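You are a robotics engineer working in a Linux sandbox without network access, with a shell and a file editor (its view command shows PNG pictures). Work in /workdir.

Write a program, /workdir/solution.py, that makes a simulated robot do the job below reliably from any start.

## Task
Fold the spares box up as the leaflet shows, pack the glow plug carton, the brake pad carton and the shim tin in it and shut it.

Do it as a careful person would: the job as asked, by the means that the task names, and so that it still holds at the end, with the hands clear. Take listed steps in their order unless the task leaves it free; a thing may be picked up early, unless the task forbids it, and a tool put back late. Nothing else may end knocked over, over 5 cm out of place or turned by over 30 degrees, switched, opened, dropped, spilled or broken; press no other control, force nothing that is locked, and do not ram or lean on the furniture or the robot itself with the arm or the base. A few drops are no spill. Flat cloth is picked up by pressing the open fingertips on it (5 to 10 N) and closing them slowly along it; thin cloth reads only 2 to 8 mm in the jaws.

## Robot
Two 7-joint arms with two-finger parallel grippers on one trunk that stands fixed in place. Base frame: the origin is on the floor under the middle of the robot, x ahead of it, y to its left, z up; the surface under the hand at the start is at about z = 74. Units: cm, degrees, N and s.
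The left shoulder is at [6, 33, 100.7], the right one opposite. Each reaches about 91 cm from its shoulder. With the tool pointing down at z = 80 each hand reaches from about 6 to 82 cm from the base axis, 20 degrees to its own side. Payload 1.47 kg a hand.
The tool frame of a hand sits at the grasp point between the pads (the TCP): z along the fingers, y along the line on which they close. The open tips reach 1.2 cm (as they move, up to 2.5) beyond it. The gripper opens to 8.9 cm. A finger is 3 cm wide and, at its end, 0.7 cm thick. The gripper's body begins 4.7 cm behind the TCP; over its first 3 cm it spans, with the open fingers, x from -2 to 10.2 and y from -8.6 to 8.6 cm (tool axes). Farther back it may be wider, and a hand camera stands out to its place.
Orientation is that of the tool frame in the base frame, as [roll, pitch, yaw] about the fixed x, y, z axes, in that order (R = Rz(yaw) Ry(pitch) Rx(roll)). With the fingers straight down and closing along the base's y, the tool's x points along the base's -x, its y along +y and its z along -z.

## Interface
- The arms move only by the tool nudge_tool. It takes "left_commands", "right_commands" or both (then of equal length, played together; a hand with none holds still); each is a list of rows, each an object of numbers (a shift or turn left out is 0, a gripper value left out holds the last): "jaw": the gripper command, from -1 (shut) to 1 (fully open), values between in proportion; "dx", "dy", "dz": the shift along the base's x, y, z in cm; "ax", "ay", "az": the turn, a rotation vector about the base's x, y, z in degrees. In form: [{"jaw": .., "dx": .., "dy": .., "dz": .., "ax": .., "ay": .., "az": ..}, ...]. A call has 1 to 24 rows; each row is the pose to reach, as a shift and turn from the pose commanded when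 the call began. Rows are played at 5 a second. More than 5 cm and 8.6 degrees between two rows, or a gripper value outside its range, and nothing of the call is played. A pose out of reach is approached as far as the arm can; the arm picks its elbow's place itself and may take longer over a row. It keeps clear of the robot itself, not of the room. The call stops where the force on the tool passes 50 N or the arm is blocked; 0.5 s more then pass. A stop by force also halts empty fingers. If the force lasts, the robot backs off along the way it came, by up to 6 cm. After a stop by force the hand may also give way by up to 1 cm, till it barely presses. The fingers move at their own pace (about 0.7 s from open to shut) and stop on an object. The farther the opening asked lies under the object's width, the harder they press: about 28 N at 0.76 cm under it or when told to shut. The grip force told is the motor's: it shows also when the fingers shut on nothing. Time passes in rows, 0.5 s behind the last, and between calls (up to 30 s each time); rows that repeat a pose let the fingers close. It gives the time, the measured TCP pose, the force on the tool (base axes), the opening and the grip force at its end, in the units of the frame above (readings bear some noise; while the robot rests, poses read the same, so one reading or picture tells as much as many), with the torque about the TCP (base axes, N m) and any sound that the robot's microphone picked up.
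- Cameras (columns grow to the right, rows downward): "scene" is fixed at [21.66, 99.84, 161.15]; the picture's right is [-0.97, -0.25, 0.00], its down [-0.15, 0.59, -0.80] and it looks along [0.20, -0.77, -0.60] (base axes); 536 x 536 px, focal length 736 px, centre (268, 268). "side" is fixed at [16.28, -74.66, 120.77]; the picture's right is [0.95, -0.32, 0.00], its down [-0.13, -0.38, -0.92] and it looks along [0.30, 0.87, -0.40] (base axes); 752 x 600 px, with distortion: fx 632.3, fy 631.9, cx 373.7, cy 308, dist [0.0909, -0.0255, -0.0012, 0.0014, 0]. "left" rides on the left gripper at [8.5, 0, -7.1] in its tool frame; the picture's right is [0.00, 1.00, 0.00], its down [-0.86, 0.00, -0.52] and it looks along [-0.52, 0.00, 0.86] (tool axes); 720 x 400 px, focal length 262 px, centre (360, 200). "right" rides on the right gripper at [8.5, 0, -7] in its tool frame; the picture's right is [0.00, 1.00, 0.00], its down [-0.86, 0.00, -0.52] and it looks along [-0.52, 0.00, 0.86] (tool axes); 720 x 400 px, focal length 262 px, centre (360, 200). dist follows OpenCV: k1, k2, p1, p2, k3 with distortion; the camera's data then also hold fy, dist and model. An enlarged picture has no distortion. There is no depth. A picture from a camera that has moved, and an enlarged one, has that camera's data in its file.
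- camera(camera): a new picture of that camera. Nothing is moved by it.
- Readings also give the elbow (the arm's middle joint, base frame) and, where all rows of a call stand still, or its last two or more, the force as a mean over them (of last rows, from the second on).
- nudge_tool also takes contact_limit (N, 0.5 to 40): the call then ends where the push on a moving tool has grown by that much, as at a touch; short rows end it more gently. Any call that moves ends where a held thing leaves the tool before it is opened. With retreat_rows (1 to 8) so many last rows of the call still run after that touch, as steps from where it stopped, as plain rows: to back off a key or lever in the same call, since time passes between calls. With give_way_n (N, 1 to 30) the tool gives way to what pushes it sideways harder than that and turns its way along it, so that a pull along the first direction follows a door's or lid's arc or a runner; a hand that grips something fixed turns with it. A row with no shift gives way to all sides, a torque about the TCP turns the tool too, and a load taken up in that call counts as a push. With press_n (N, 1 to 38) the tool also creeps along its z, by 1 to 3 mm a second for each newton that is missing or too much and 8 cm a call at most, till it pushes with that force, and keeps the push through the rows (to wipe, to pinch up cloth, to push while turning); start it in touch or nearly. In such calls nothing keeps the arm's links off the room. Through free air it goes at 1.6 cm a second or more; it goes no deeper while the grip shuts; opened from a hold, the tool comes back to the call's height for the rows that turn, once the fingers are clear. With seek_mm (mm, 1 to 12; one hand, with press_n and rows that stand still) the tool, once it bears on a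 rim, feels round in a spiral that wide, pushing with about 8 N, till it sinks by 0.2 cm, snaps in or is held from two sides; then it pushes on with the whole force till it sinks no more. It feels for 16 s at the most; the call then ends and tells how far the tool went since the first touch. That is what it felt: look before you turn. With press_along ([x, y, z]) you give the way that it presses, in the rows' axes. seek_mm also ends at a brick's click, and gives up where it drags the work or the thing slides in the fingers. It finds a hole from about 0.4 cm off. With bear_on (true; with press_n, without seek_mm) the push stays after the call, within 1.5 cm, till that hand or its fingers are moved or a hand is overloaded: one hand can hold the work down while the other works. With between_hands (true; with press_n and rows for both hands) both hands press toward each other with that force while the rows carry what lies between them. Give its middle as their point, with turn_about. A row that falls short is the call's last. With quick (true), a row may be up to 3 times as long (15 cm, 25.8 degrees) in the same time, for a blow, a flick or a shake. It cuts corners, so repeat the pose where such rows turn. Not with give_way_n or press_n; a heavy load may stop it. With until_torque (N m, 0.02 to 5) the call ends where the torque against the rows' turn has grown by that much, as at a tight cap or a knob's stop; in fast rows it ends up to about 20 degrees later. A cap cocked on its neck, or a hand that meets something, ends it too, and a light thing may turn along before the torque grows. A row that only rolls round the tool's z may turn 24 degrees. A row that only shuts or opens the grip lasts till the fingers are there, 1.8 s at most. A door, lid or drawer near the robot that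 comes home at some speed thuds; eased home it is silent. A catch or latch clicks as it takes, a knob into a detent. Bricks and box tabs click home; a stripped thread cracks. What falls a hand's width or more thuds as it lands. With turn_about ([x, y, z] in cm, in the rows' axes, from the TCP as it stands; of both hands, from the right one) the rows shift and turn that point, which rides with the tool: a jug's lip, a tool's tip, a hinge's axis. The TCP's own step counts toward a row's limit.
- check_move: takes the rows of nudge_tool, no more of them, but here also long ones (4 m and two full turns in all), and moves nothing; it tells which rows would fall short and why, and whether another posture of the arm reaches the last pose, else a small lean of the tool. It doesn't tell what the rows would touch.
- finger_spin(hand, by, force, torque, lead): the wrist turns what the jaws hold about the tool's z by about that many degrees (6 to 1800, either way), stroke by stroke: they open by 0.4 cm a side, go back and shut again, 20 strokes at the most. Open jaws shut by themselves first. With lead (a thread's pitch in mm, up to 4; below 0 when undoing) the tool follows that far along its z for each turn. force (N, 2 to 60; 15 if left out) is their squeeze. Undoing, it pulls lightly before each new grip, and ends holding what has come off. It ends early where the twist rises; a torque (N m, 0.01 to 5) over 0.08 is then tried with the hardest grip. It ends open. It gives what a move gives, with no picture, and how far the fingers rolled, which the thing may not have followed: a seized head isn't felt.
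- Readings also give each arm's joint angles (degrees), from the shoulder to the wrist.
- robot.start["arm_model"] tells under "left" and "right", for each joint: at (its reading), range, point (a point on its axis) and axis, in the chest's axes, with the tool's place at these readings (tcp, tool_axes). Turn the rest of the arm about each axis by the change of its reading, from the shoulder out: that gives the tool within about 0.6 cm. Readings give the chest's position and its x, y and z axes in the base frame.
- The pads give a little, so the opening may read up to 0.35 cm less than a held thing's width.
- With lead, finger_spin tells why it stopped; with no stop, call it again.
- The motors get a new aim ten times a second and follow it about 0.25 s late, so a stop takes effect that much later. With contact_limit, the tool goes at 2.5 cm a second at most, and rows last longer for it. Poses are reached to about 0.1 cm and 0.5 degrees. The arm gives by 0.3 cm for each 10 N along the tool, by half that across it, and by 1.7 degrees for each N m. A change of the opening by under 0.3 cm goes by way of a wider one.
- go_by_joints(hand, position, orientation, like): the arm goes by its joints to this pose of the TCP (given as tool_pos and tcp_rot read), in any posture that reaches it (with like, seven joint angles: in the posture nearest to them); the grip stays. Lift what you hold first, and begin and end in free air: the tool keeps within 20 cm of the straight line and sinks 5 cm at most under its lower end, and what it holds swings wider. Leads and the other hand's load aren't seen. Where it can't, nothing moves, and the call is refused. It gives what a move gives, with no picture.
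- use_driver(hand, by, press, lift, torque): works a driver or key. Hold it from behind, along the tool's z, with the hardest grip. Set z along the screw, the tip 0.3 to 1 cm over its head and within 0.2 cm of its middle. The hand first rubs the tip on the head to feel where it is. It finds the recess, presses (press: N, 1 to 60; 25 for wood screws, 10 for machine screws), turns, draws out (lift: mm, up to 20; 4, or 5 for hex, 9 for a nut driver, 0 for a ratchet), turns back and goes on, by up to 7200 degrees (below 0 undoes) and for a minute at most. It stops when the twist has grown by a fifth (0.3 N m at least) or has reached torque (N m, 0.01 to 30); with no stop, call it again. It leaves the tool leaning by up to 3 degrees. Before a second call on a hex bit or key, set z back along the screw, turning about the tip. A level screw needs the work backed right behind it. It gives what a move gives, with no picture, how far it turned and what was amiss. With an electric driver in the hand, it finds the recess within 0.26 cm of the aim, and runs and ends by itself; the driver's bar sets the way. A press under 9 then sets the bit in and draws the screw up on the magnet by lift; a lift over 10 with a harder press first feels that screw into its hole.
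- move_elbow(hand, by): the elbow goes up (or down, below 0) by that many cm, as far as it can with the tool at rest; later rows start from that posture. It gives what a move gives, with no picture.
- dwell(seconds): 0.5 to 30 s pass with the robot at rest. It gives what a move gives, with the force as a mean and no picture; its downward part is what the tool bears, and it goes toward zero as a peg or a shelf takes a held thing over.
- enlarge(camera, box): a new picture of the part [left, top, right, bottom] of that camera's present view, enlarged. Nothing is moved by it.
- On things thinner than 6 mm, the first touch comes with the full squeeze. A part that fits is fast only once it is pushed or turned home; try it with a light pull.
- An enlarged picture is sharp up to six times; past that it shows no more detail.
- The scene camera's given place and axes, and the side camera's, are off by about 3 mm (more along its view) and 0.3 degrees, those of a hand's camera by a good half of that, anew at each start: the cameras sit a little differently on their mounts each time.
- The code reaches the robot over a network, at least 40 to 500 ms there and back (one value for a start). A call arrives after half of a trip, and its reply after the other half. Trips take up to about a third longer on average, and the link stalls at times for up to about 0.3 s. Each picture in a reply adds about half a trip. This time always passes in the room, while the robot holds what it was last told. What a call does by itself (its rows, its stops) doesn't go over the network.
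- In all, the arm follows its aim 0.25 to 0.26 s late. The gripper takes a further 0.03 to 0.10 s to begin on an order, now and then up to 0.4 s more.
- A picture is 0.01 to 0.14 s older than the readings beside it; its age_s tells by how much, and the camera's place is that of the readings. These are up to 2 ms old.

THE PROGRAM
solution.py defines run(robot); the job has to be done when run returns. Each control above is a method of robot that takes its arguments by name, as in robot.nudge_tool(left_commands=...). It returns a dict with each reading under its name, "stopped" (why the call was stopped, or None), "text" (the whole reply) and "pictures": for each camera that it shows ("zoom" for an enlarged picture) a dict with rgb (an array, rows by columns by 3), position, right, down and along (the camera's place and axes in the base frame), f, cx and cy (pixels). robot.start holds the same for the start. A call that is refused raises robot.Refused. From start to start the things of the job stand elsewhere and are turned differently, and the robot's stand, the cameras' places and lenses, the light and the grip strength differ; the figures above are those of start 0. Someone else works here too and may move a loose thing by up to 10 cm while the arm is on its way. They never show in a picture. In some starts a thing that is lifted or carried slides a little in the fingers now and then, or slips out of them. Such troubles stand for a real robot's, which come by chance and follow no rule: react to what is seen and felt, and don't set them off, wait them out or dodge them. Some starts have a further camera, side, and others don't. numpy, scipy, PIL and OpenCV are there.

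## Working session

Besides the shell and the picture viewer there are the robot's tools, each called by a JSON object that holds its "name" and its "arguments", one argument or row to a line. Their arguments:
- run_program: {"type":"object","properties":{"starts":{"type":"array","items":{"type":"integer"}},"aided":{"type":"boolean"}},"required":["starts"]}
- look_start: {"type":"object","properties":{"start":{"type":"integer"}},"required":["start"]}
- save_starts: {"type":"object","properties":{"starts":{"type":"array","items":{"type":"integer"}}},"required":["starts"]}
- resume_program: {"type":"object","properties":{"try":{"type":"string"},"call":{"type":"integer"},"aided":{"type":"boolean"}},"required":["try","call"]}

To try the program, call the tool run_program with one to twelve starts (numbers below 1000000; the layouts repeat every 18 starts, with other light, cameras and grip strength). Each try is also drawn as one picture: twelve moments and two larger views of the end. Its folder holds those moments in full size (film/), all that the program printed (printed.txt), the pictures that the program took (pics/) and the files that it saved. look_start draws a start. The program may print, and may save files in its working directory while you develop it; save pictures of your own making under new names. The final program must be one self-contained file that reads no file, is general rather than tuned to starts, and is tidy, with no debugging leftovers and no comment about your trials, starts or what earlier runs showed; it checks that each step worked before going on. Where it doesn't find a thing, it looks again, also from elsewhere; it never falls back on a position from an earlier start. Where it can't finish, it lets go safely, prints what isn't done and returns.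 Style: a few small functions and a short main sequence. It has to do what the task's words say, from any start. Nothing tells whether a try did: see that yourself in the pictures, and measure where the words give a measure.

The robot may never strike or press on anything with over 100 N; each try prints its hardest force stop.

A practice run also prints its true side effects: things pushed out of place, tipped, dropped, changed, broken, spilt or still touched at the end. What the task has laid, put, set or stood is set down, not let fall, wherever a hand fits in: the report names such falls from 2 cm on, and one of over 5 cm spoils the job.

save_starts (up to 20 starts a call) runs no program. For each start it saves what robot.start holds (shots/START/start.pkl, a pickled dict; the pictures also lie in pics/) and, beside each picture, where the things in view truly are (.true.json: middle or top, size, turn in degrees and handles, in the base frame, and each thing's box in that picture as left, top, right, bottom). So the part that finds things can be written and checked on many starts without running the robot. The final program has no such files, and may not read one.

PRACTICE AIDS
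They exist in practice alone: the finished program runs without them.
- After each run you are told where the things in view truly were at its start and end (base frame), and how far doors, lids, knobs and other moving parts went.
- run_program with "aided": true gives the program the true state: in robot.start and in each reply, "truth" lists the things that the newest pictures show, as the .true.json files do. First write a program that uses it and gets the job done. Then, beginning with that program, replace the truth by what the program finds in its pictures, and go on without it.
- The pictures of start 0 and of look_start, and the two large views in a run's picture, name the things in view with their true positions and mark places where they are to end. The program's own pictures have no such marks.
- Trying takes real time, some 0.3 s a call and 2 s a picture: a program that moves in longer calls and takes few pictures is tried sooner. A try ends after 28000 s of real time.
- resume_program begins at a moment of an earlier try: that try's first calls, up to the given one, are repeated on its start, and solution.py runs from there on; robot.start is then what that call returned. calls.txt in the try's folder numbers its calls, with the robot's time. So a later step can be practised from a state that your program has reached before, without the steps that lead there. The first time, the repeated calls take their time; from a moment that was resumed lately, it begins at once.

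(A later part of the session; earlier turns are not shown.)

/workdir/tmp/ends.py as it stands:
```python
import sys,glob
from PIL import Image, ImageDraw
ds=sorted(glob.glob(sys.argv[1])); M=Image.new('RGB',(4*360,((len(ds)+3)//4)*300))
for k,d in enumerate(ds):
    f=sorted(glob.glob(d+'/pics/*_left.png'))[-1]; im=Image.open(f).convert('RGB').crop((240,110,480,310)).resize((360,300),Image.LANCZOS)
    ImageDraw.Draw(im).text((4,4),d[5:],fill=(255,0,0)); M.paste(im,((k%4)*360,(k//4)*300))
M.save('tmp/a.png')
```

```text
truly, at the start (base frame, cm): spares box middle [45.0, -7.3, 74.1], turned -82.0 degrees; glow plug carton middle [36.4, 11.9, 74.9], turned 73.0 degrees; spares box inside top [45.2, -7.2, 74.3], turned -82.0 degrees; brake pad carton middle [54.0, 11.3, 74.9], turned -55.0 degrees; shim tin middle [41.3, -29.1, 74.9], turned 78.0 degrees; spares box left side middle [43.7, 2.5, 74.1], turned to 0.0 degrees (shut 90.0, open 0.0); spares box left back ear middle [52.9, 3.7, 74.1], turned to 0.0 degrees (shut 90.0, open 0.0); spares box right front ear middle [36.8, -18.2, 74.1], turned to -0.0 degrees (shut 90.0, open 0.0); spares box left front ear middle [34.2, 1.2, 74.1], turned to -0.0 degrees (shut 90.0, open 0.0); spares box right side middle [46.3, -17.0, 74.1], turned to 0.0 degrees (shut 90.0, open 0.0); spares box left lid wing middle [62.0, 3.9, 74.1], turned to 0.0 degrees (shut 90.0, open 0.0); spares box front wall middle [35.7, -8.5, 74.1], turned to -0.0 degrees (shut 90.0, open 0.0); spares box back wall middle [54.2, -6.0, 74.1], turned to -0.0 degrees (shut 90.0, open 0.0); spares box wall top middle [33.3, -8.8, 74.1], turned to -0.0 degrees (shut 90.0, open 0.0); spares box inner wall middle [30.8, -9.2, 74.1], turned to 0.0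 degrees (shut 90.0, open 0.0); spares box right back ear middle [55.5, -15.7, 74.1], turned to 0.0 degrees (shut 90.0, open 0.0)
truly, at the end (base frame, cm): spares box middle [46.0, 0.0, 74.1], turned -90.0 degrees; glow plug carton middle [44.3, -3.9, 75.2], turned -1.0 degrees; spares box inside top [46.2, 0.0, 74.3], turned -90.0 degrees; brake pad carton middle [44.5, 3.9, 75.2], turned -1.0 degrees; shim tin middle [49.3, 0.3, 75.2], turned 93.0 degrees; sealed bearing middle [56.5, -52.0, 74.4], turned -90.0 degrees; sealed bearing middle [56.5, -58.0, 74.4], turned -90.0 degrees; sealed bearing middle [62.5, -52.0, 74.4], turned -90.0 degrees; spares box right side middle [46.0, -7.7, 76.3], turned to 89.2 degrees (shut 90.0, open 0.0); spares box right lid wing middle [46.2, -7.2, 76.8], turned to 87.3 degrees (shut 90.0, open 0.0); sealed bearing middle [62.5, -58.0, 74.4], turned -90.0 degrees; spares box left side middle [46.1, 7.7, 76.3], turned to 89.2 degrees (shut 90.0, open 0.0); spares box left lid wing middle [46.4, 7.3, 76.8], turned to 87.3 degrees (shut 90.0, open 0.0); spares box right front ear middle [39.2, -4.9, 76.3], turned to 89.5 degrees (shut 90.0, open 0.0); spares box left front ear middle [39.2, 5.1, 76.3], turned to 89.5 degrees (shut 90.0, open 0.0); input shaft middle [71.0, -50.5, 78.3], turned -90.0 degrees
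truly, parts that move: spares box left side turns from 90 (shut) to 0 (open) degrees: 0 at the start, 0 to 144.9 on the way, 89.2 at the end; spares box left back ear turns from 90 (shut) to 0 (open) degrees: 0 at the start, -25 to 162.8 on the way, 90.3 at the end; spares box right front ear turns from 90 (shut) to 0 (open) degrees: -0 at the start, -32.5 to 163.4 on the way, 89.5 at the end; spares box left front ear turns from 90 (shut) to 0 (open) degrees: -0 at the start, -25 to 160.5 on the way, 89.5 at the end; spares box right side turns from 90 (shut) to 0 (open) degrees: 0 at the start, 0 to 147.5 on the way, 89.2 at the end; spares box left lid wing turns from 90 (shut) to 0 (open) degrees: 0 at the start, 0 to 94.5 on the way, 87.3 at the end; spares box front wall turns from 90 (shut) to 0 (open) degrees: -0 at the start, -0.2 to 90.7 on the way, 89.4 at the end; spares box back wall turns from 90 (shut) to 0 (open) degrees: -0 at the start, -0.8 to 90.6 on the way, 89.5 at the end
The box is packed and shut.

start 1174: the program ran to its end; ended at 662 s after 284 calls; force stops 0; side effects: none; picture: runs/079_start1174/film.png
truly, at the start (base frame, cm): spares box middle [49.6, 3.0, 74.1], turned -72.0 degrees; glow plug carton middle [32.8, 17.9, 74.9], turned 17.0 degrees; spares box inside top [49.7, 3.1, 74.3], turned -72.0 degrees; brake pad carton middle [44.6, 21.1, 74.9], turned 66.0 degrees; shim tin middle [38.3, -28.7, 74.9], turned -175.0 degrees; spares box right front ear middle [43.5, -9.2, 74.1], turned to -0.0 degrees (shut 90.0, open 0.0); spares box right side middle [52.5, -6.3, 74.1], turned to 0.0 degrees (shut 90.0, open 0.0); spares box left side middle [46.6, 12.4, 74.1], turned to 0.0 degrees (shut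 90.0, open 0.0); spares box left back ear middle [55.4, 15.2, 74.1], turned to 0.0 degrees (shut 90.0, open 0.0); spares box front wall middle [40.7, 0.2, 74.1], turned to -0.0 degrees (shut 90.0, open 0.0); spares box wall top middle [38.3, -0.5, 74.1], turned to -0.0 degrees (shut 90.0, open 0.0); spares box inner wall middle [36.0, -1.3, 74.1], turned to 0.0 degrees (shut 90.0, open 0.0); spares box left front ear middle [37.5, 9.5, 74.1], turned to -0.0 degrees (shut 90.0, open 0.0); spares box right back ear middle [61.4, -3.5, 74.1], turned to 0.0 degrees (shut 90.0, open 0.0); spares box left lid wing middle [64.4, 17.0, 74.1], turned to 0.0 degrees (shut 90.0, open 0.0); spares box back wall middle [58.4, 5.9, 74.1], turned to -0.0 degrees (shut 90.0, open 0.0)
truly, at the end (base frame, cm): spares box middle [45.8, 3.2, 74.1], turned -88.0 degrees; glow plug carton middle [44.2, -0.9, 75.2], turned 2.0 degrees; spares box inside top [46.0, 3.2, 74.3], turned -88.0 degrees; brake pad carton middle [43.9, 6.8, 75.2], turned 2.0 degrees; shim tin middle [49.4, 3.4, 75.2], turned -161.0 degrees; sealed bearing middle [56.5, -42.0, 74.4], turned -90.0 degrees; sealed bearing middle [56.5, -48.0, 74.4], turned -90.0 degrees; sealed bearing middle [62.5, -42.0, 74.4], turned -90.0 degrees; sealed bearing middle [62.5, -48.0, 74.4], turned -90.0 degrees; spares box left side middle [45.5, 10.9, 76.3], turned to 89.1 degrees (shut 90.0, open 0.0); spares box left lid wing middle [45.8, 10.5, 76.8], turned to 87.3 degrees (shut 90.0, open 0.0); spares box left front ear middle [38.8, 7.9, 76.3], turned to 89.5 degrees (shut 90.0, open 0.0); input shaft middle [71.0, -40.5, 78.3], turned -90.0 degrees; spares box left back ear middle [52.4, 8.8, 76.3], turned to 89.5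 degrees (shut 90.0, open 0.0); spares box wall top middle [39.0, 3.0, 78.5], turned to 87.4 degrees (shut 90.0, open 0.0); geared output shaft middle [71.0, -47.5, 77.3], turned -90.0 degrees
truly, parts that move: spares box right front ear turns from 90 (shut) to 0 (open) degrees: -0 at the start, -25.3 to 161.4 on the way, 89.5 at the end; spares box right side turns from 90 (shut) to 0 (open) degrees: 0 at the start, 0 to 145 on the way, 89 at the end; spares box left side turns from 90 (shut) to 0 (open) degrees: 0 at the start, 0 to 144.1 on the way, 89.1 at the end; spares box left back ear turns from 90 (shut) to 0 (open) degrees: 0 at the start, -22.8 to 161.5 on the way, 89.5 at the end; spares box front wall turns from 90 (shut) to 0 (open) degrees: -0 at the start, -0.3 to 91 on the way, 89.4 at the end; spares box wall top turns from 90 (shut) to 0 (open) degrees: -0 at the start, -0 to 87.4 on the way, 87.4 at the end; spares box inner wall turns from 90 (shut) to 0 (open) degrees: 0 at the start, 0 to 126.7 on the way, 93.1 at the end; spares box left front ear turns from 90 (shut) to 0 (open) degrees: -0 at the start, -22.8 to 161.9 on the way, 89.5 at the end
The box is packed and shut.

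start 1175: the program ran to its end; ended at 682 s after 299 calls; force stops 0; side effects: none; picture: runs/079_start1175/film.png
truly, at the start (base frame, cm): spares box middle [36.6, -3.4, 74.1], turned -88.0 degrees; glow plug carton middle [25.4, 14.5, 74.9], turned -111.0 degrees; spares box inside top [36.8, -3.4, 74.3], turned -88.0 degrees; brake pad carton middle [39.3, 14.4, 74.9], turned 124.0 degrees; shim tin middle [32.3, -27.6, 74.9], turned -106.0 degrees; spares box right back ear middle [46.2, -12.9, 74.1], turned to 0.0 degrees (shut 90.0, open 0.0); spares box right side middle [37.0, -13.3, 74.1], turned to 0.0 degrees (shut 90.0, open 0.0); spares box right lid wing middle [55.3, -11.6, 74.1], turned to 0.0 degrees (shut 90.0, open 0.0); spares box back wall middle [45.9, -3.1, 74.1], turned to -0.0 degrees (shut 90.0, open 0.0); spares box right front ear middle [27.4, -13.6, 74.1], turned to -0.0 degrees (shut 90.0, open 0.0); spares box left back ear middle [45.5, 6.7, 74.1], turned to 0.0 degrees (shut 90.0, open 0.0); spares box lid middle [54.7, -2.8, 74.1], turned to 0.0 degrees (shut 90.0, open 0.0); spares box left lid wing middle [54.7, 6.0, 74.1], turned to 0.0 degrees (shut 90.0, open 0.0); spares box front wall middle [27.3, -3.8, 74.1], turned to -0.0 degrees (shut 90.0, open 0.0); spares box left side middle [36.3, 6.4, 74.1], turned to 0.0 degrees (shut 90.0, open 0.0); spares box wall top middle [24.8, -3.9, 74.1], turned to -0.0 degrees (shut 90.0, open 0.0)
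truly, at the end (base frame, cm): spares box middle [46.1, 0.3, 74.1], turned -88.0 degrees; glow plug carton middle [44.5, -3.6, 75.2], turned -179.0 degrees; spares box inside top [46.2, 0.3, 74.3], turned -88.0 degrees; brake pad carton middle [44.5, 3.9, 75.2], turned -178.0 degrees; shim tin middle [49.2, 0.5, 75.2], turned -89.0 degrees; sealed bearing middle [51.5, -47.0, 74.4], turned -90.0 degrees; sealed bearing middle [51.5, -53.0, 74.4], turned -90.0 degrees; sealed bearing middle [57.5, -47.0, 74.4], turned -90.0 degrees; sealed bearing middle [57.5, -53.0, 74.4], turned -90.0 degrees; input shaft middle [66.0, -45.5, 78.3], turned -90.0 degrees; geared output shaft middle [66.0, -52.5, 77.3], turned -90.0 degrees; spares box left side middle [45.8, 7.9, 76.3], turned to 89.1 degrees (shut 90.0, open 0.0); spares box left lid wing middle [46.0, 7.5, 76.8], turned to 87.3 degrees (shut 90.0, open 0.0); spares box right side middle [46.3, -7.4, 76.3], turned to 89.1 degrees (shut 90.0, open 0.0); spares box right lid wing middle [46.5, -7.0, 76.8], turned to 87.3 degrees (shut 90.0, open 0.0); spares box left front ear middle [39.0, 5.0, 76.3], turned to 89.5 degrees (shut 90.0, open 0.0)
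truly, parts that move: spares box right back ear turns from 90 (shut) to 0 (open) degrees: 0 at the start, -20.8 to 162.3 on the way, 89.5 at the end; spares box right side turns from 90 (shut) to 0 (open) degrees: 0 at the start, 0 to 143.4 on the way, 89.1 at the end; spares box right lid wing turns from 90 (shut) to 0 (open) degrees: 0 at the start, -0.2 to 97.3 on the way, 87.3 at the end; spares box back wall turns from 90 (shut) to 0 (open) degrees: -0 at the start, -0.8 to 90.6 on the way, 89.9 at the end; spares box right front ear turns from 90 (shut) to 0 (open) degrees: -0 at the start, -20.8 to 162.4 on the way, 89.5 at the end; spares box left back ear turns from 90 (shut) to 0 (open) degrees: 0 at the start, -22.3 to 161.9 on the way, 89.5 at the end; spares box lid turns from 90 (shut) to 0 (open) degrees: 0 at the start, -0.2 to 90.3 on the way, 90.3 at the end; spares box left lid wing turns from 90 (shut) to 0 (open) degrees: 0 at the start, 0 to 94.6 on the way, 87.3 at the end
The box is packed and shut.

start 1176: the program ran to its end; ended at 563 s after 278 calls; force stops 0; side effects: none; picture: runs/079_start1176/film.png
truly, at the start (base frame, cm): spares box middle [40.1, 2.2, 74.1], turned -113.0 degrees; glow plug carton middle [46.2, 20.2, 74.9], turned 123.0 degrees; spares box inside top [40.2, 2.1, 74.3], turned -113.0 degrees; brake pad carton middle [39.7, 20.4, 74.9], turned -98.0 degrees; shim tin middle [36.1, -19.5, 74.9], turned 100.0 degrees; spares box right back ear middle [44.7, -10.5, 74.1], turned to 0.0 degrees (shut 90.0, open 0.0); spares box back wall middle [48.6, -1.6, 74.1], turned to -0.0 degrees (shut 90.0, open 0.0); spares box right lid wing middle [53.5, -13.3, 74.1], turned to 0.0 degrees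 (shut 90.0, open 0.0); spares box right side middle [36.2, -6.8, 74.1], turned to 0.0 degrees (shut 90.0, open 0.0); spares box left front ear middle [35.2, 14.9, 74.1], turned to -0.0 degrees (shut 90.0, open 0.0); spares box lid middle [56.7, -5.1, 74.1], turned to 0.0 degrees (shut 90.0, open 0.0); spares box left side middle [44.0, 11.2, 74.1], turned to 0.0 degrees (shut 90.0, open 0.0); spares box left back ear middle [52.5, 7.5, 74.1], turned to 0.0 degrees (shut 90.0, open 0.0); spares box right front ear middle [27.4, -3.0, 74.1], turned to -0.0 degrees (shut 90.0, open 0.0); spares box lid flap middle [64.4, -8.4, 74.1], turned to 0.0 degrees (shut 90.0, open 0.0); spares box left lid wing middle [60.5, 2.9, 74.1], turned to 0.0 degrees (shut 90.0, open 0.0)
truly, at the end (base frame, cm): spares box middle [45.8, 2.4, 74.1], turned -87.0 degrees; glow plug carton middle [43.4, -1.2, 75.2], turned 92.0 degrees; spares box inside top [46.0, 2.4, 74.3], turned -87.0 degrees; brake pad carton middle [43.9, 5.7, 75.2], turned -177.0 degrees; shim tin middle [49.4, 2.5, 75.2], turned 118.0 degrees; sealed bearing middle [51.5, -42.0, 74.4], turned -90.0 degrees; sealed bearing middle [51.5, -48.0, 74.4], turned -90.0 degrees; sealed bearing middle [57.5, -42.0, 74.4], turned -90.0 degrees; sealed bearing middle [57.5, -48.0, 74.4], turned -90.0 degrees; input shaft middle [66.0, -40.5, 78.3], turned -90.0 degrees; geared output shaft middle [66.0, -47.5, 77.3], turned -90.0 degrees; spares box left side middle [45.4, 10.1, 76.3], turned to 89.1 degrees (shut 90.0, open 0.0); spares box left lid wing middle [45.8, 9.7, 76.8], turned to 87.3 degrees (shut 90.0, open 0.0); spares box left front ear middle [38.7, 7.0, 76.3], turned to 89.5 degrees (shut 90.0, open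 0.0); spares box left back ear middle [52.4, 8.0, 76.3], turned to 89.4 degrees (shut 90.0, open 0.0); spares box right side middle [46.2, -5.3, 76.3], turned to 89.1 degrees (shut 90.0, open 0.0)
truly, parts that move: spares box right back ear turns from 90 (shut) to 0 (open) degrees: 0 at the start, -22 to 164 on the way, 89.4 at the end; spares box back wall turns from 90 (shut) to 0 (open) degrees: -0 at the start, -0.8 to 90.6 on the way, 88.7 at the end; spares box right lid wing turns from 90 (shut) to 0 (open) degrees: 0 at the start, 0 to 103.3 on the way, 87.3 at the end; spares box right side turns from 90 (shut) to 0 (open) degrees: 0 at the start, 0 to 143.8 on the way, 89.1 at the end; spares box left front ear turns from 90 (shut) to 0 (open) degrees: -0 at the start, -27.9 to 162.5 on the way, 89.5 at the end; spares box lid turns from 90 (shut) to 0 (open) degrees: 0 at the start, -0.2 to 91.5 on the way, 91.5 at the end; spares box left side turns from 90 (shut) to 0 (open) degrees: 0 at the start, 0 to 146.3 on the way, 89.1 at the end; spares box left back ear turns from 90 (shut) to 0 (open) degrees: 0 at the start, -27.9 to 162.4 on the way, 89.4 at the end
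The box is packed and shut.

start 1177: the program ran to its end; ended at 624 s after 277 calls; force stops 0; side effects: none; picture: runs/079_start1177/film.png
truly, at the start (base frame, cm): spares box middle [42.6, -8.4, 74.1], turned -106.0 degrees; glow plug carton middle [41.4, 12.8, 74.9], turned -34.0 degrees; spares box inside top [42.8, -8.4, 74.3], turned -106.0 degrees; brake pad carton middle [24.2, 13.1, 74.9], turned 51.0 degrees; shim tin middle [43.2, -28.2, 74.9], turned -26.0 degrees; spares box right back ear middle [48.8, -20.3, 74.1], turned to 0.0 degrees (shut 90.0, open 0.0); spares box right side middle [39.9, -17.8, 74.1], turned to 0.0 degrees (shut 90.0, open 0.0); spares box right lid wing middle [57.9, -21.9, 74.1], turned to 0.0 degrees (shut 90.0, open 0.0); sealed bearing middle [51.5, -47.0, 74.4], turned -90.0 degrees; spares box back wall middle [51.6, -10.9, 74.1], turned to -0.0 degrees (shut 90.0, open 0.0); sealed bearing middle [57.5, -47.0, 74.4], turned -90.0 degrees; spares box right front ear middle [30.8, -15.2, 74.1], turned to -0.0 degrees (shut 90.0, open 0.0); spares box lid middle [60.0, -13.3, 74.1], turned to 0.0 degrees (shut 90.0, open 0.0); spares box left side middle [45.3, 1.1, 74.1], turned to 0.0 degrees (shut 90.0, open 0.0); spares box left front ear middle [36.1, 3.7, 74.1], turned to -0.0 degrees (shut 90.0, open 0.0); input shaft middle [66.0, -45.5, 78.3], turned -90.0 degrees
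truly, at the end (base frame, cm): spares box middle [45.9, -0.8, 74.1], turned -93.0 degrees; glow plug carton middle [43.7, -4.6, 75.2], turned -4.0 degrees; spares box inside top [46.1, -0.8, 74.3], turned -93.0 degrees; brake pad carton middle [44.3, 3.0, 75.2], turned -3.0 degrees; shim tin middle [49.2, -0.7, 75.2], turned -20.0 degrees; sealed bearing middle [51.5, -47.0, 74.4], turned -90.0 degrees; sealed bearing middle [51.5, -53.0, 74.4], turned -90.0 degrees; sealed bearing middle [57.5, -47.0, 74.4], turned -90.0 degrees; sealed bearing middle [57.5, -53.0, 74.4], turned -90.0 degrees; input shaft middle [66.0, -45.5, 78.3], turned -90.0 degrees; spares box right side middle [45.5, -8.5, 76.3], turned to 89.1 degrees (shut 90.0, open 0.0); spares box right lid wing middle [45.8, -8.1, 76.8], turned to 87.3 degrees (shut 90.0, open 0.0); geared output shaft middle [66.0, -52.5, 77.3], turned -90.0 degrees; spares box right front ear middle [38.8, -5.4, 76.3], turned to 89.5 degrees (shut 90.0, open 0.0); spares box left side middle [46.3, 6.9, 76.3], turned to 89.1 degrees (shut 90.0, open 0.0); spares box left lid wing middle [46.5, 6.5, 76.8], turned to 87.3 degrees (shut 90.0, open 0.0)
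truly, parts that move: spares box right back ear turns from 90 (shut) to 0 (open) degrees: 0 at the start, -22.8 to 164.6 on the way, 91 at the end; spares box right side turns from 90 (shut) to 0 (open) degrees: 0 at the start, 0 to 144.1 on the way, 89.1 at the end; spares box right lid wing turns from 90 (shut) to 0 (open) degrees: 0 at the start, -0.1 to 94.5 on the way, 87.3 at the end; spares box back wall turns from 90 (shut) to 0 (open) degrees: -0 at the start, -0.8 to 90.6 on the way, 89.8 at the end; spares box right front ear turns from 90 (shut) to 0 (open) degrees: -0 at the start, -22.8 to 163.3 on the way, 89.5 at the end; spares box lid turns from 90 (shut) to 0 (open) degrees: 0 at the start, -0.2 to 90.3 on the way, 90.3 at the end; spares box left side turns from 90 (shut) to 0 (open) degrees: 0 at the start, 0 to 145 on the way, 89.1 at the end; spares box left front ear turns from 90 (shut) to 0 (open) degrees: -0 at the start, -25.1 to 162.5 on the way, 89.5 at the end
The box is packed and shut.

start 1178: the program ran to its end; ended at 619 s after 281 calls; force stops 0; side effects: none; picture: runs/079_start1178/film.png
truly, at the start (base frame, cm): spares box middle [43.7, -0.2, 74.1], turned -122.0 degrees; glow plug carton middle [36.6, 19.8, 74.9], turned -143.0 degrees; spares box inside top [43.8, -0.3, 74.3], turned -122.0 degrees; brake pad carton middle [53.0, 16.1, 74.9], turned 157.0 degrees; shim tin middle [32.6, -19.6, 74.9], turned 176.0 degrees; spares box left front ear middle [40.7, 13.1, 74.1], turned to -0.0 degrees (shut 90.0, open 0.0); spares box left side middle [48.9, 8.1, 74.1], turned to 0.0 degrees (shut 90.0, open 0.0); spares box right back ear middle [46.4, -13.4, 74.1], turned to 0.0 degrees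 (shut 90.0, open 0.0); spares box left back ear middle [56.7, 3.2, 74.1], turned to 0.0 degrees (shut 90.0, open 0.0); spares box front wall middle [35.8, 4.7, 74.1], turned to -0.0 degrees (shut 90.0, open 0.0); spares box wall top middle [33.6, 6.0, 74.1], turned to -0.0 degrees (shut 90.0, open 0.0); spares box right side middle [38.5, -8.6, 74.1], turned to 0.0 degrees (shut 90.0, open 0.0); spares box inner wall middle [31.6, 7.3, 74.1], turned to 0.0 degrees (shut 90.0, open 0.0); spares box right lid wing middle [54.7, -17.4, 74.1], turned to 0.0 degrees (shut 90.0, open 0.0); spares box back wall middle [51.6, -5.1, 74.1], turned to -0.0 degrees (shut 90.0, open 0.0); spares box lid middle [59.1, -9.8, 74.1], turned to 0.0 degrees (shut 90.0, open 0.0)
truly, at the end (base frame, cm): spares box middle [45.9, -0.2, 74.1], turned -92.0 degrees; glow plug carton middle [44.1, -4.0, 75.2], turned 177.0 degrees; spares box inside top [46.1, -0.2, 74.3], turned -92.0 degrees; brake pad carton middle [44.7, 3.8, 75.2], turned 178.0 degrees; shim tin middle [49.1, 0.2, 75.2], turned -169.0 degrees; sealed bearing middle [51.5, -42.0, 74.4], turned -90.0 degrees; sealed bearing middle [51.5, -48.0, 74.4], turned -90.0 degrees; sealed bearing middle [57.5, -42.0, 74.4], turned -90.0 degrees; sealed bearing middle [57.5, -48.0, 74.4], turned -90.0 degrees; geared output shaft middle [66.0, -47.5, 77.3], turned -90.0 degrees; spares box right side middle [45.7, -7.8, 76.3], turned to 89.1 degrees (shut 90.0, open 0.0); spares box right lid wing middle [46.0, -7.4, 76.8], turned to 87.3 degrees (shut 90.0, open 0.0); spares box left side middle [46.2, 7.5, 76.3], turned to 89.1 degrees (shut 90.0, open 0.0); spares box left lid wing middle [46.5, 7.1, 76.8], turned to 87.3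 degrees (shut 90.0, open 0.0); spares box right front ear middle [38.9, -4.9, 76.3], turned to 89.5 degrees (shut 90.0, open 0.0); spares box left front ear middle [39.3, 5.0, 76.3], turned to 89.5 degrees (shut 90.0, open 0.0)
truly, parts that move: spares box left front ear turns from 90 (shut) to 0 (open) degrees: -0 at the start, -26.1 to 162.3 on the way, 89.5 at the end; spares box left side turns from 90 (shut) to 0 (open) degrees: 0 at the start, 0 to 145.3 on the way, 89.1 at the end; spares box right back ear turns from 90 (shut) to 0 (open) degrees: 0 at the start, -22.8 to 162.5 on the way, 89.7 at the end; spares box left back ear turns from 90 (shut) to 0 (open) degrees: 0 at the start, -26.1 to 162.1 on the way, 89.4 at the end; spares box front wall turns from 90 (shut) to 0 (open) degrees: -0 at the start, -0.2 to 90.7 on the way, 89.3 at the end; spares box wall top turns from 90 (shut) to 0 (open) degrees: -0 at the start, -0 to 89.4 on the way, 89.2 at the end; spares box right side turns from 90 (shut) to 0 (open) degrees: 0 at the start, 0 to 144.1 on the way, 89.1 at the end; spares box inner wall turns from 90 (shut) to 0 (open) degrees: 0 at the start, 0 to 110.1 on the way, 90.6 at the end
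The box is packed and shut.

start 1179: the program ran to its end; ended at 573 s after 279 calls; force stops 0; side effects: none; picture: runs/079_start1179/film.png
truly, at the start (base frame, cm): spares box middle [44.1, -1.6, 74.1], turned -107.0 degrees; glow plug carton middle [36.7, 16.4, 74.9], turned 78.0 degrees; spares box inside top [44.2, -1.6, 74.3], turned -107.0 degrees; brake pad carton middle [25.0, 17.3, 74.9], turned -140.0 degrees; shim tin middle [45.2, -19.7, 74.9], turned 20.0 degrees; spares box left side middle [46.8, 7.8, 74.1], turned to 0.0 degrees (shut 90.0, open 0.0); spares box left front ear middle [37.7, 10.5, 74.1], turned to -0.0 degrees (shut 90.0, open 0.0); spares box left back ear middle [55.7, 5.2, 74.1], turned to 0.0 degrees (shut 90.0, open 0.0); spares box right side middle [41.3, -11.0, 74.1], turned to 0.0 degrees (shut 90.0, open 0.0); spares box right back ear middle [50.1, -13.6, 74.1], turned to 0.0 degrees (shut 90.0, open 0.0); spares box right front ear middle [32.1, -8.2, 74.1], turned to -0.0 degrees (shut 90.0, open 0.0); spares box front wall middle [35.1, 1.1, 74.1], turned to -0.0 degrees (shut 90.0, open 0.0); spares box left lid wing middle [64.2, 1.6, 74.1], turned to 0.0 degrees (shut 90.0, open 0.0); spares box wall top middle [32.7, 1.8, 74.1], turned to -0.0 degrees (shut 90.0, open 0.0); spares box right lid wing middle [59.2, -15.3, 74.1], turned to 0.0 degrees (shut 90.0, open 0.0); spares box back wall middle [53.0, -4.2, 74.1], turned to -0.0 degrees (shut 90.0, open 0.0)
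truly, at the end (base frame, cm): spares box middle [46.1, 0.1, 74.1], turned -90.0 degrees; glow plug carton middle [44.2, -4.1, 75.2], turned 1.0 degrees; spares box inside top [46.3, 0.1, 74.3], turned -90.0 degrees; brake pad carton middle [44.3, 4.1, 75.2], turned -180.0 degrees; shim tin middle [49.1, 0.5, 75.2], turned 35.0 degrees; sealed bearing middle [51.5, -42.0, 74.4], turned -90.0 degrees; sealed bearing middle [51.5, -48.0, 74.4], turned -90.0 degrees; sealed bearing middle [57.5, -42.0, 74.4], turned -90.0 degrees; sealed bearing middle [57.5, -48.0, 74.4], turned -90.0 degrees; input shaft middle [66.0, -40.5, 78.3], turned -90.0 degrees; geared output shaft middle [66.0, -47.5, 77.3], turned -90.0 degrees; spares box left side middle [46.0, 7.8, 76.3], turned to 89.1 degrees (shut 90.0, open 0.0); spares box right side middle [46.1, -7.6, 76.3], turned to 89.1 degrees (shut 90.0, open 0.0); spares box left lid wing middle [46.3, 7.4, 76.8], turned to 87.3 degrees (shut 90.0, open 0.0); spares box right lid wing middle [46.4, -7.2, 76.8], turned to 87.3 degrees (shut 90.0, open 0.0); spares box right front ear middle [39.3, -4.9, 76.3], turned to 89.5 degrees (shut 90.0, open 0.0)
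truly, parts that move: spares box left side turns from 90 (shut) to 0 (open) degrees: 0 at the start, 0 to 144.9 on the way, 89.1 at the end; spares box left front ear turns from 90 (shut) to 0 (open) degrees: -0 at the start, -25 to 161 on the way, 89.5 at the end; spares box left back ear turns from 90 (shut) to 0 (open) degrees: 0 at the start, -25 to 162.9 on the way, 89.5 at the end; spares box right side turns from 90 (shut) to 0 (open) degrees: 0 at the start, 0 to 144.8 on the way, 89.1 at the end; spares box right back ear turns from 90 (shut) to 0 (open) degrees: 0 at the start, -24.6 to 161.5 on the way, 89.5 at the end; spares box right front ear turns from 90 (shut) to 0 (open) degrees: -0 at the start, -24.6 to 163.4 on the way, 89.5 at the end; spares box front wall turns from 90 (shut) to 0 (open) degrees: -0 at the start, -0.3 to 90.7 on the way, 89.4 at the end; spares box left lid wing turns from 90 (shut) to 0 (open) degrees: 0 at the start, 0 to 93 on the way, 87.3 at the end
The box is packed and shut.

start 1180: the program ran to its end; ended at 602 s after 280 calls; force stops 0; side effects: none; picture: runs/079_start1180/film.png
truly, at the start (base frame, cm): spares box middle [56.0, -3.8, 74.1], turned -55.0 degrees; glow plug carton middle [38.5, 7.5, 74.9], turned 39.0 degrees; spares box inside top [56.2, -3.7, 74.3], turned -55.0 degrees; brake pad carton middle [57.1, 17.7, 74.9], turned 5.0 degrees; shim tin middle [63.3, -23.8, 74.9], turned -104.0 degrees; spares box right front ear middle [53.9, -17.4, 74.1], turned to -0.0 degrees (shut 90.0, open 0.0); spares box right side middle [61.7, -11.8, 74.1], turned to 0.0 degrees (shut 90.0, open 0.0); spares box wall top middle [46.4, -10.7, 74.1], turned to -0.0 degrees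 (shut 90.0, open 0.0); spares box inner wall middle [44.4, -12.1, 74.1], turned to 0.0 degrees (shut 90.0, open 0.0); spares box left side middle [50.3, 4.2, 74.1], turned to 0.0 degrees (shut 90.0, open 0.0); spares box front wall middle [48.4, -9.3, 74.1], turned to -0.0 degrees (shut 90.0, open 0.0); spares box left back ear middle [57.9, 9.5, 74.1], turned to 0.0 degrees (shut 90.0, open 0.0); spares box left front ear middle [42.6, -1.4, 74.1], turned to -0.0 degrees (shut 90.0, open 0.0); spares box right back ear middle [69.3, -6.4, 74.1], turned to 0.0 degrees (shut 90.0, open 0.0); spares box left lid wing middle [65.9, 14.0, 74.1], turned to 0.0 degrees (shut 90.0, open 0.0); spares box back wall middle [63.6, 1.6, 74.1], turned to -0.0 degrees (shut 90.0, open 0.0)
truly, at the end (base frame, cm): spares box middle [46.0, 0.3, 74.1], turned -89.0 degrees; glow plug carton middle [44.2, -3.7, 75.2], turned 0.0 degrees; spares box inside top [46.2, 0.3, 74.3], turned -89.0 degrees; brake pad carton middle [44.4, 4.3, 75.2], turned 0.0 degrees; shim tin middle [49.2, 0.6, 75.2], turned -88.0 degrees; spares box left side middle [45.9, 8.0, 76.3], turned to 89.2 degrees (shut 90.0, open 0.0); spares box left lid wing middle [46.2, 7.6, 76.8], turned to 87.3 degrees (shut 90.0, open 0.0); spares box right side middle [46.2, -7.3, 76.3], turned to 89.2 degrees (shut 90.0, open 0.0); spares box right lid wing middle [46.4, -6.9, 76.8], turned to 87.3 degrees (shut 90.0, open 0.0); spares box left front ear middle [39.1, 5.2, 76.3], turned to 89.5 degrees (shut 90.0, open 0.0); spares box right front ear middle [39.3, -4.7, 76.3], turned to 89.5 degrees (shut 90.0, open 0.0)
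truly, parts that move: spares box right front ear turns from 90 (shut) to 0 (open) degrees: -0 at the start, -27.9 to 161.2 on the way, 89.5 at the end; spares box right side turns from 90 (shut) to 0 (open) degrees: 0 at the start, 0 to 146.3 on the way, 89.2 at the end; spares box wall top turns from 90 (shut) to 0 (open) degrees: -0 at the start, -0 to 89.5 on the way, 89.5 at the end; spares box inner wall turns from 90 (shut) to 0 (open) degrees: 0 at the start, 0 to 109.1 on the way, 90.4 at the end; spares box left side turns from 90 (shut) to 0 (open) degrees: 0 at the start, 0 to 145.5 on the way, 89.2 at the end; spares box front wall turns from 90 (shut) to 0 (open) degrees: -0 at the start, -0.2 to 90.7 on the way, 89.3 at the end; spares box left back ear turns from 90 (shut) to 0 (open) degrees: 0 at the start, -26.6 to 163 on the way, 89.5 at the end; spares box left front ear turns from 90 (shut) to 0 (open) degrees: -0 at the start, -26.6 to 163.6 on the way, 89.5 at the end
The box is packed and shut.

start 1181: the program ran to its end; ended at 663 s after 308 calls; force stops 0; side effects: none; picture: runs/079_start1181/film.png
truly, at the start (base frame, cm): spares box middle [35.7, 14.0, 74.1], turned -96.0 degrees; glow plug carton middle [31.9, 30.1, 74.9], turned 97.0 degrees; spares box inside top [35.8, 14.0, 74.3], turned -96.0 degrees; brake pad carton middle [56.6, 28.6, 74.9], turned 116.0 degrees; shim tin middle [41.3, -12.0, 74.9], turned -27.0 degrees; spares box left back ear middle [45.9, 22.7, 74.1], turned to 0.0 degrees (shut 90.0, open 0.0); spares box left side middle [36.7, 23.7, 74.1], turned to 0.0 degrees (shut 90.0, open 0.0); spares box left lid wing middle [54.9, 20.8, 74.1], turned to 0.0 degrees (shut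 90.0, open 0.0); spares box right back ear middle [43.9, 3.3, 74.1], turned to 0.0 degrees (shut 90.0, open 0.0); spares box right side middle [34.6, 4.2, 74.1], turned to 0.0 degrees (shut 90.0, open 0.0); spares box left front ear middle [27.2, 24.7, 74.1], turned to -0.0 degrees (shut 90.0, open 0.0); spares box right lid wing middle [53.0, 3.3, 74.1], turned to 0.0 degrees (shut 90.0, open 0.0); spares box right front ear middle [25.2, 5.2, 74.1], turned to -0.0 degrees (shut 90.0, open 0.0); spares box back wall middle [45.0, 13.0, 74.1], turned to -0.0 degrees (shut 90.0, open 0.0); spares box lid middle [53.7, 12.1, 74.1], turned to -0.0 degrees (shut 90.0, open 0.0); spares box front wall middle [26.4, 15.0, 74.1], turned to -0.0 degrees (shut 90.0, open 0.0)
truly, at the end (base frame, cm): spares box middle [46.0, 3.1, 74.1], turned -92.0 degrees; glow plug carton middle [43.9, -1.0, 75.2], turned -2.0 degrees; spares box inside top [46.1, 3.1, 74.3], turned -92.0 degrees; brake pad carton middle [44.5, 7.1, 75.2], turned 178.0 degrees; shim tin middle [49.4, 3.3, 75.2], turned -15.0 degrees; sealed bearing middle [56.5, -38.0, 74.4], turned -90.0 degrees; sealed bearing middle [56.5, -32.0, 74.4], turned -90.0 degrees; sealed bearing middle [62.5, -38.0, 74.4], turned -90.0 degrees; sealed bearing middle [62.5, -32.0, 74.4], turned -90.0 degrees; spares box left side middle [46.2, 10.7, 76.3], turned to 89.1 degrees (shut 90.0, open 0.0); spares box left lid wing middle [46.6, 10.3, 76.8], turned to 87.3 degrees (shut 90.0, open 0.0); spares box left front ear middle [39.3, 8.3, 76.3], turned to 89.5 degrees (shut 90.0, open 0.0); spares box wall top middle [39.1, 3.3, 78.5], turned to 89.1 degrees (shut 90.0, open 0.0); geared output shaft middle [71.0, -37.5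, 77.3], turned -90.0 degrees; spares box left back ear middle [52.9, 8.1, 76.3], turned to 90.6 degrees (shut 90.0, open 0.0)
truly, parts that move: spares box left back ear turns from 90 (shut) to 0 (open) degrees: 0 at the start, -21.4 to 163.6 on the way, 90.6 at the end; spares box left side turns from 90 (shut) to 0 (open) degrees: 0 at the start, 0 to 143.6 on the way, 89.1 at the end; spares box left lid wing turns from 90 (shut) to 0 (open) degrees: 0 at the start, 0 to 92.7 on the way, 87.3 at the end; spares box right back ear turns from 90 (shut) to 0 (open) degrees: 0 at the start, -27.9 to 161.8 on the way, 89.4 at the end; spares box right side turns from 90 (shut) to 0 (open) degrees: 0 at the start, 0 to 146.2 on the way, 89.1 at the end; spares box left front ear turns from 90 (shut) to 0 (open) degrees: -0 at the start, -21.4 to 161.7 on the way, 89.5 at the end; spares box right lid wing turns from 90 (shut) to 0 (open) degrees: 0 at the start, -0.4 to 94.5 on the way, 87.3 at the end; spares box right front ear turns from 90 (shut) to 0 (open) degrees: -0 at the start, -27.9 to 164.3 on the way, 89.5 at the end
The box is packed and shut.
```

```bash
cd /workdir; python3 tmp/ends.py 'runs/079_*'; ls runs/079_start1170 runs/079_start1170/film
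```

```text
runs/079_start1170:
calls.txt
film
film.png
pics
printed.txt
solution.py

runs/079_start1170/film:
00_0s.png
01_26s.png
02_51s.png
03_84s.png
04_108s.png
05_150s.png
06_201s.png
07_251s.png
08_312s.png
09_387s.png
10_486s.png
11_584s.png
```

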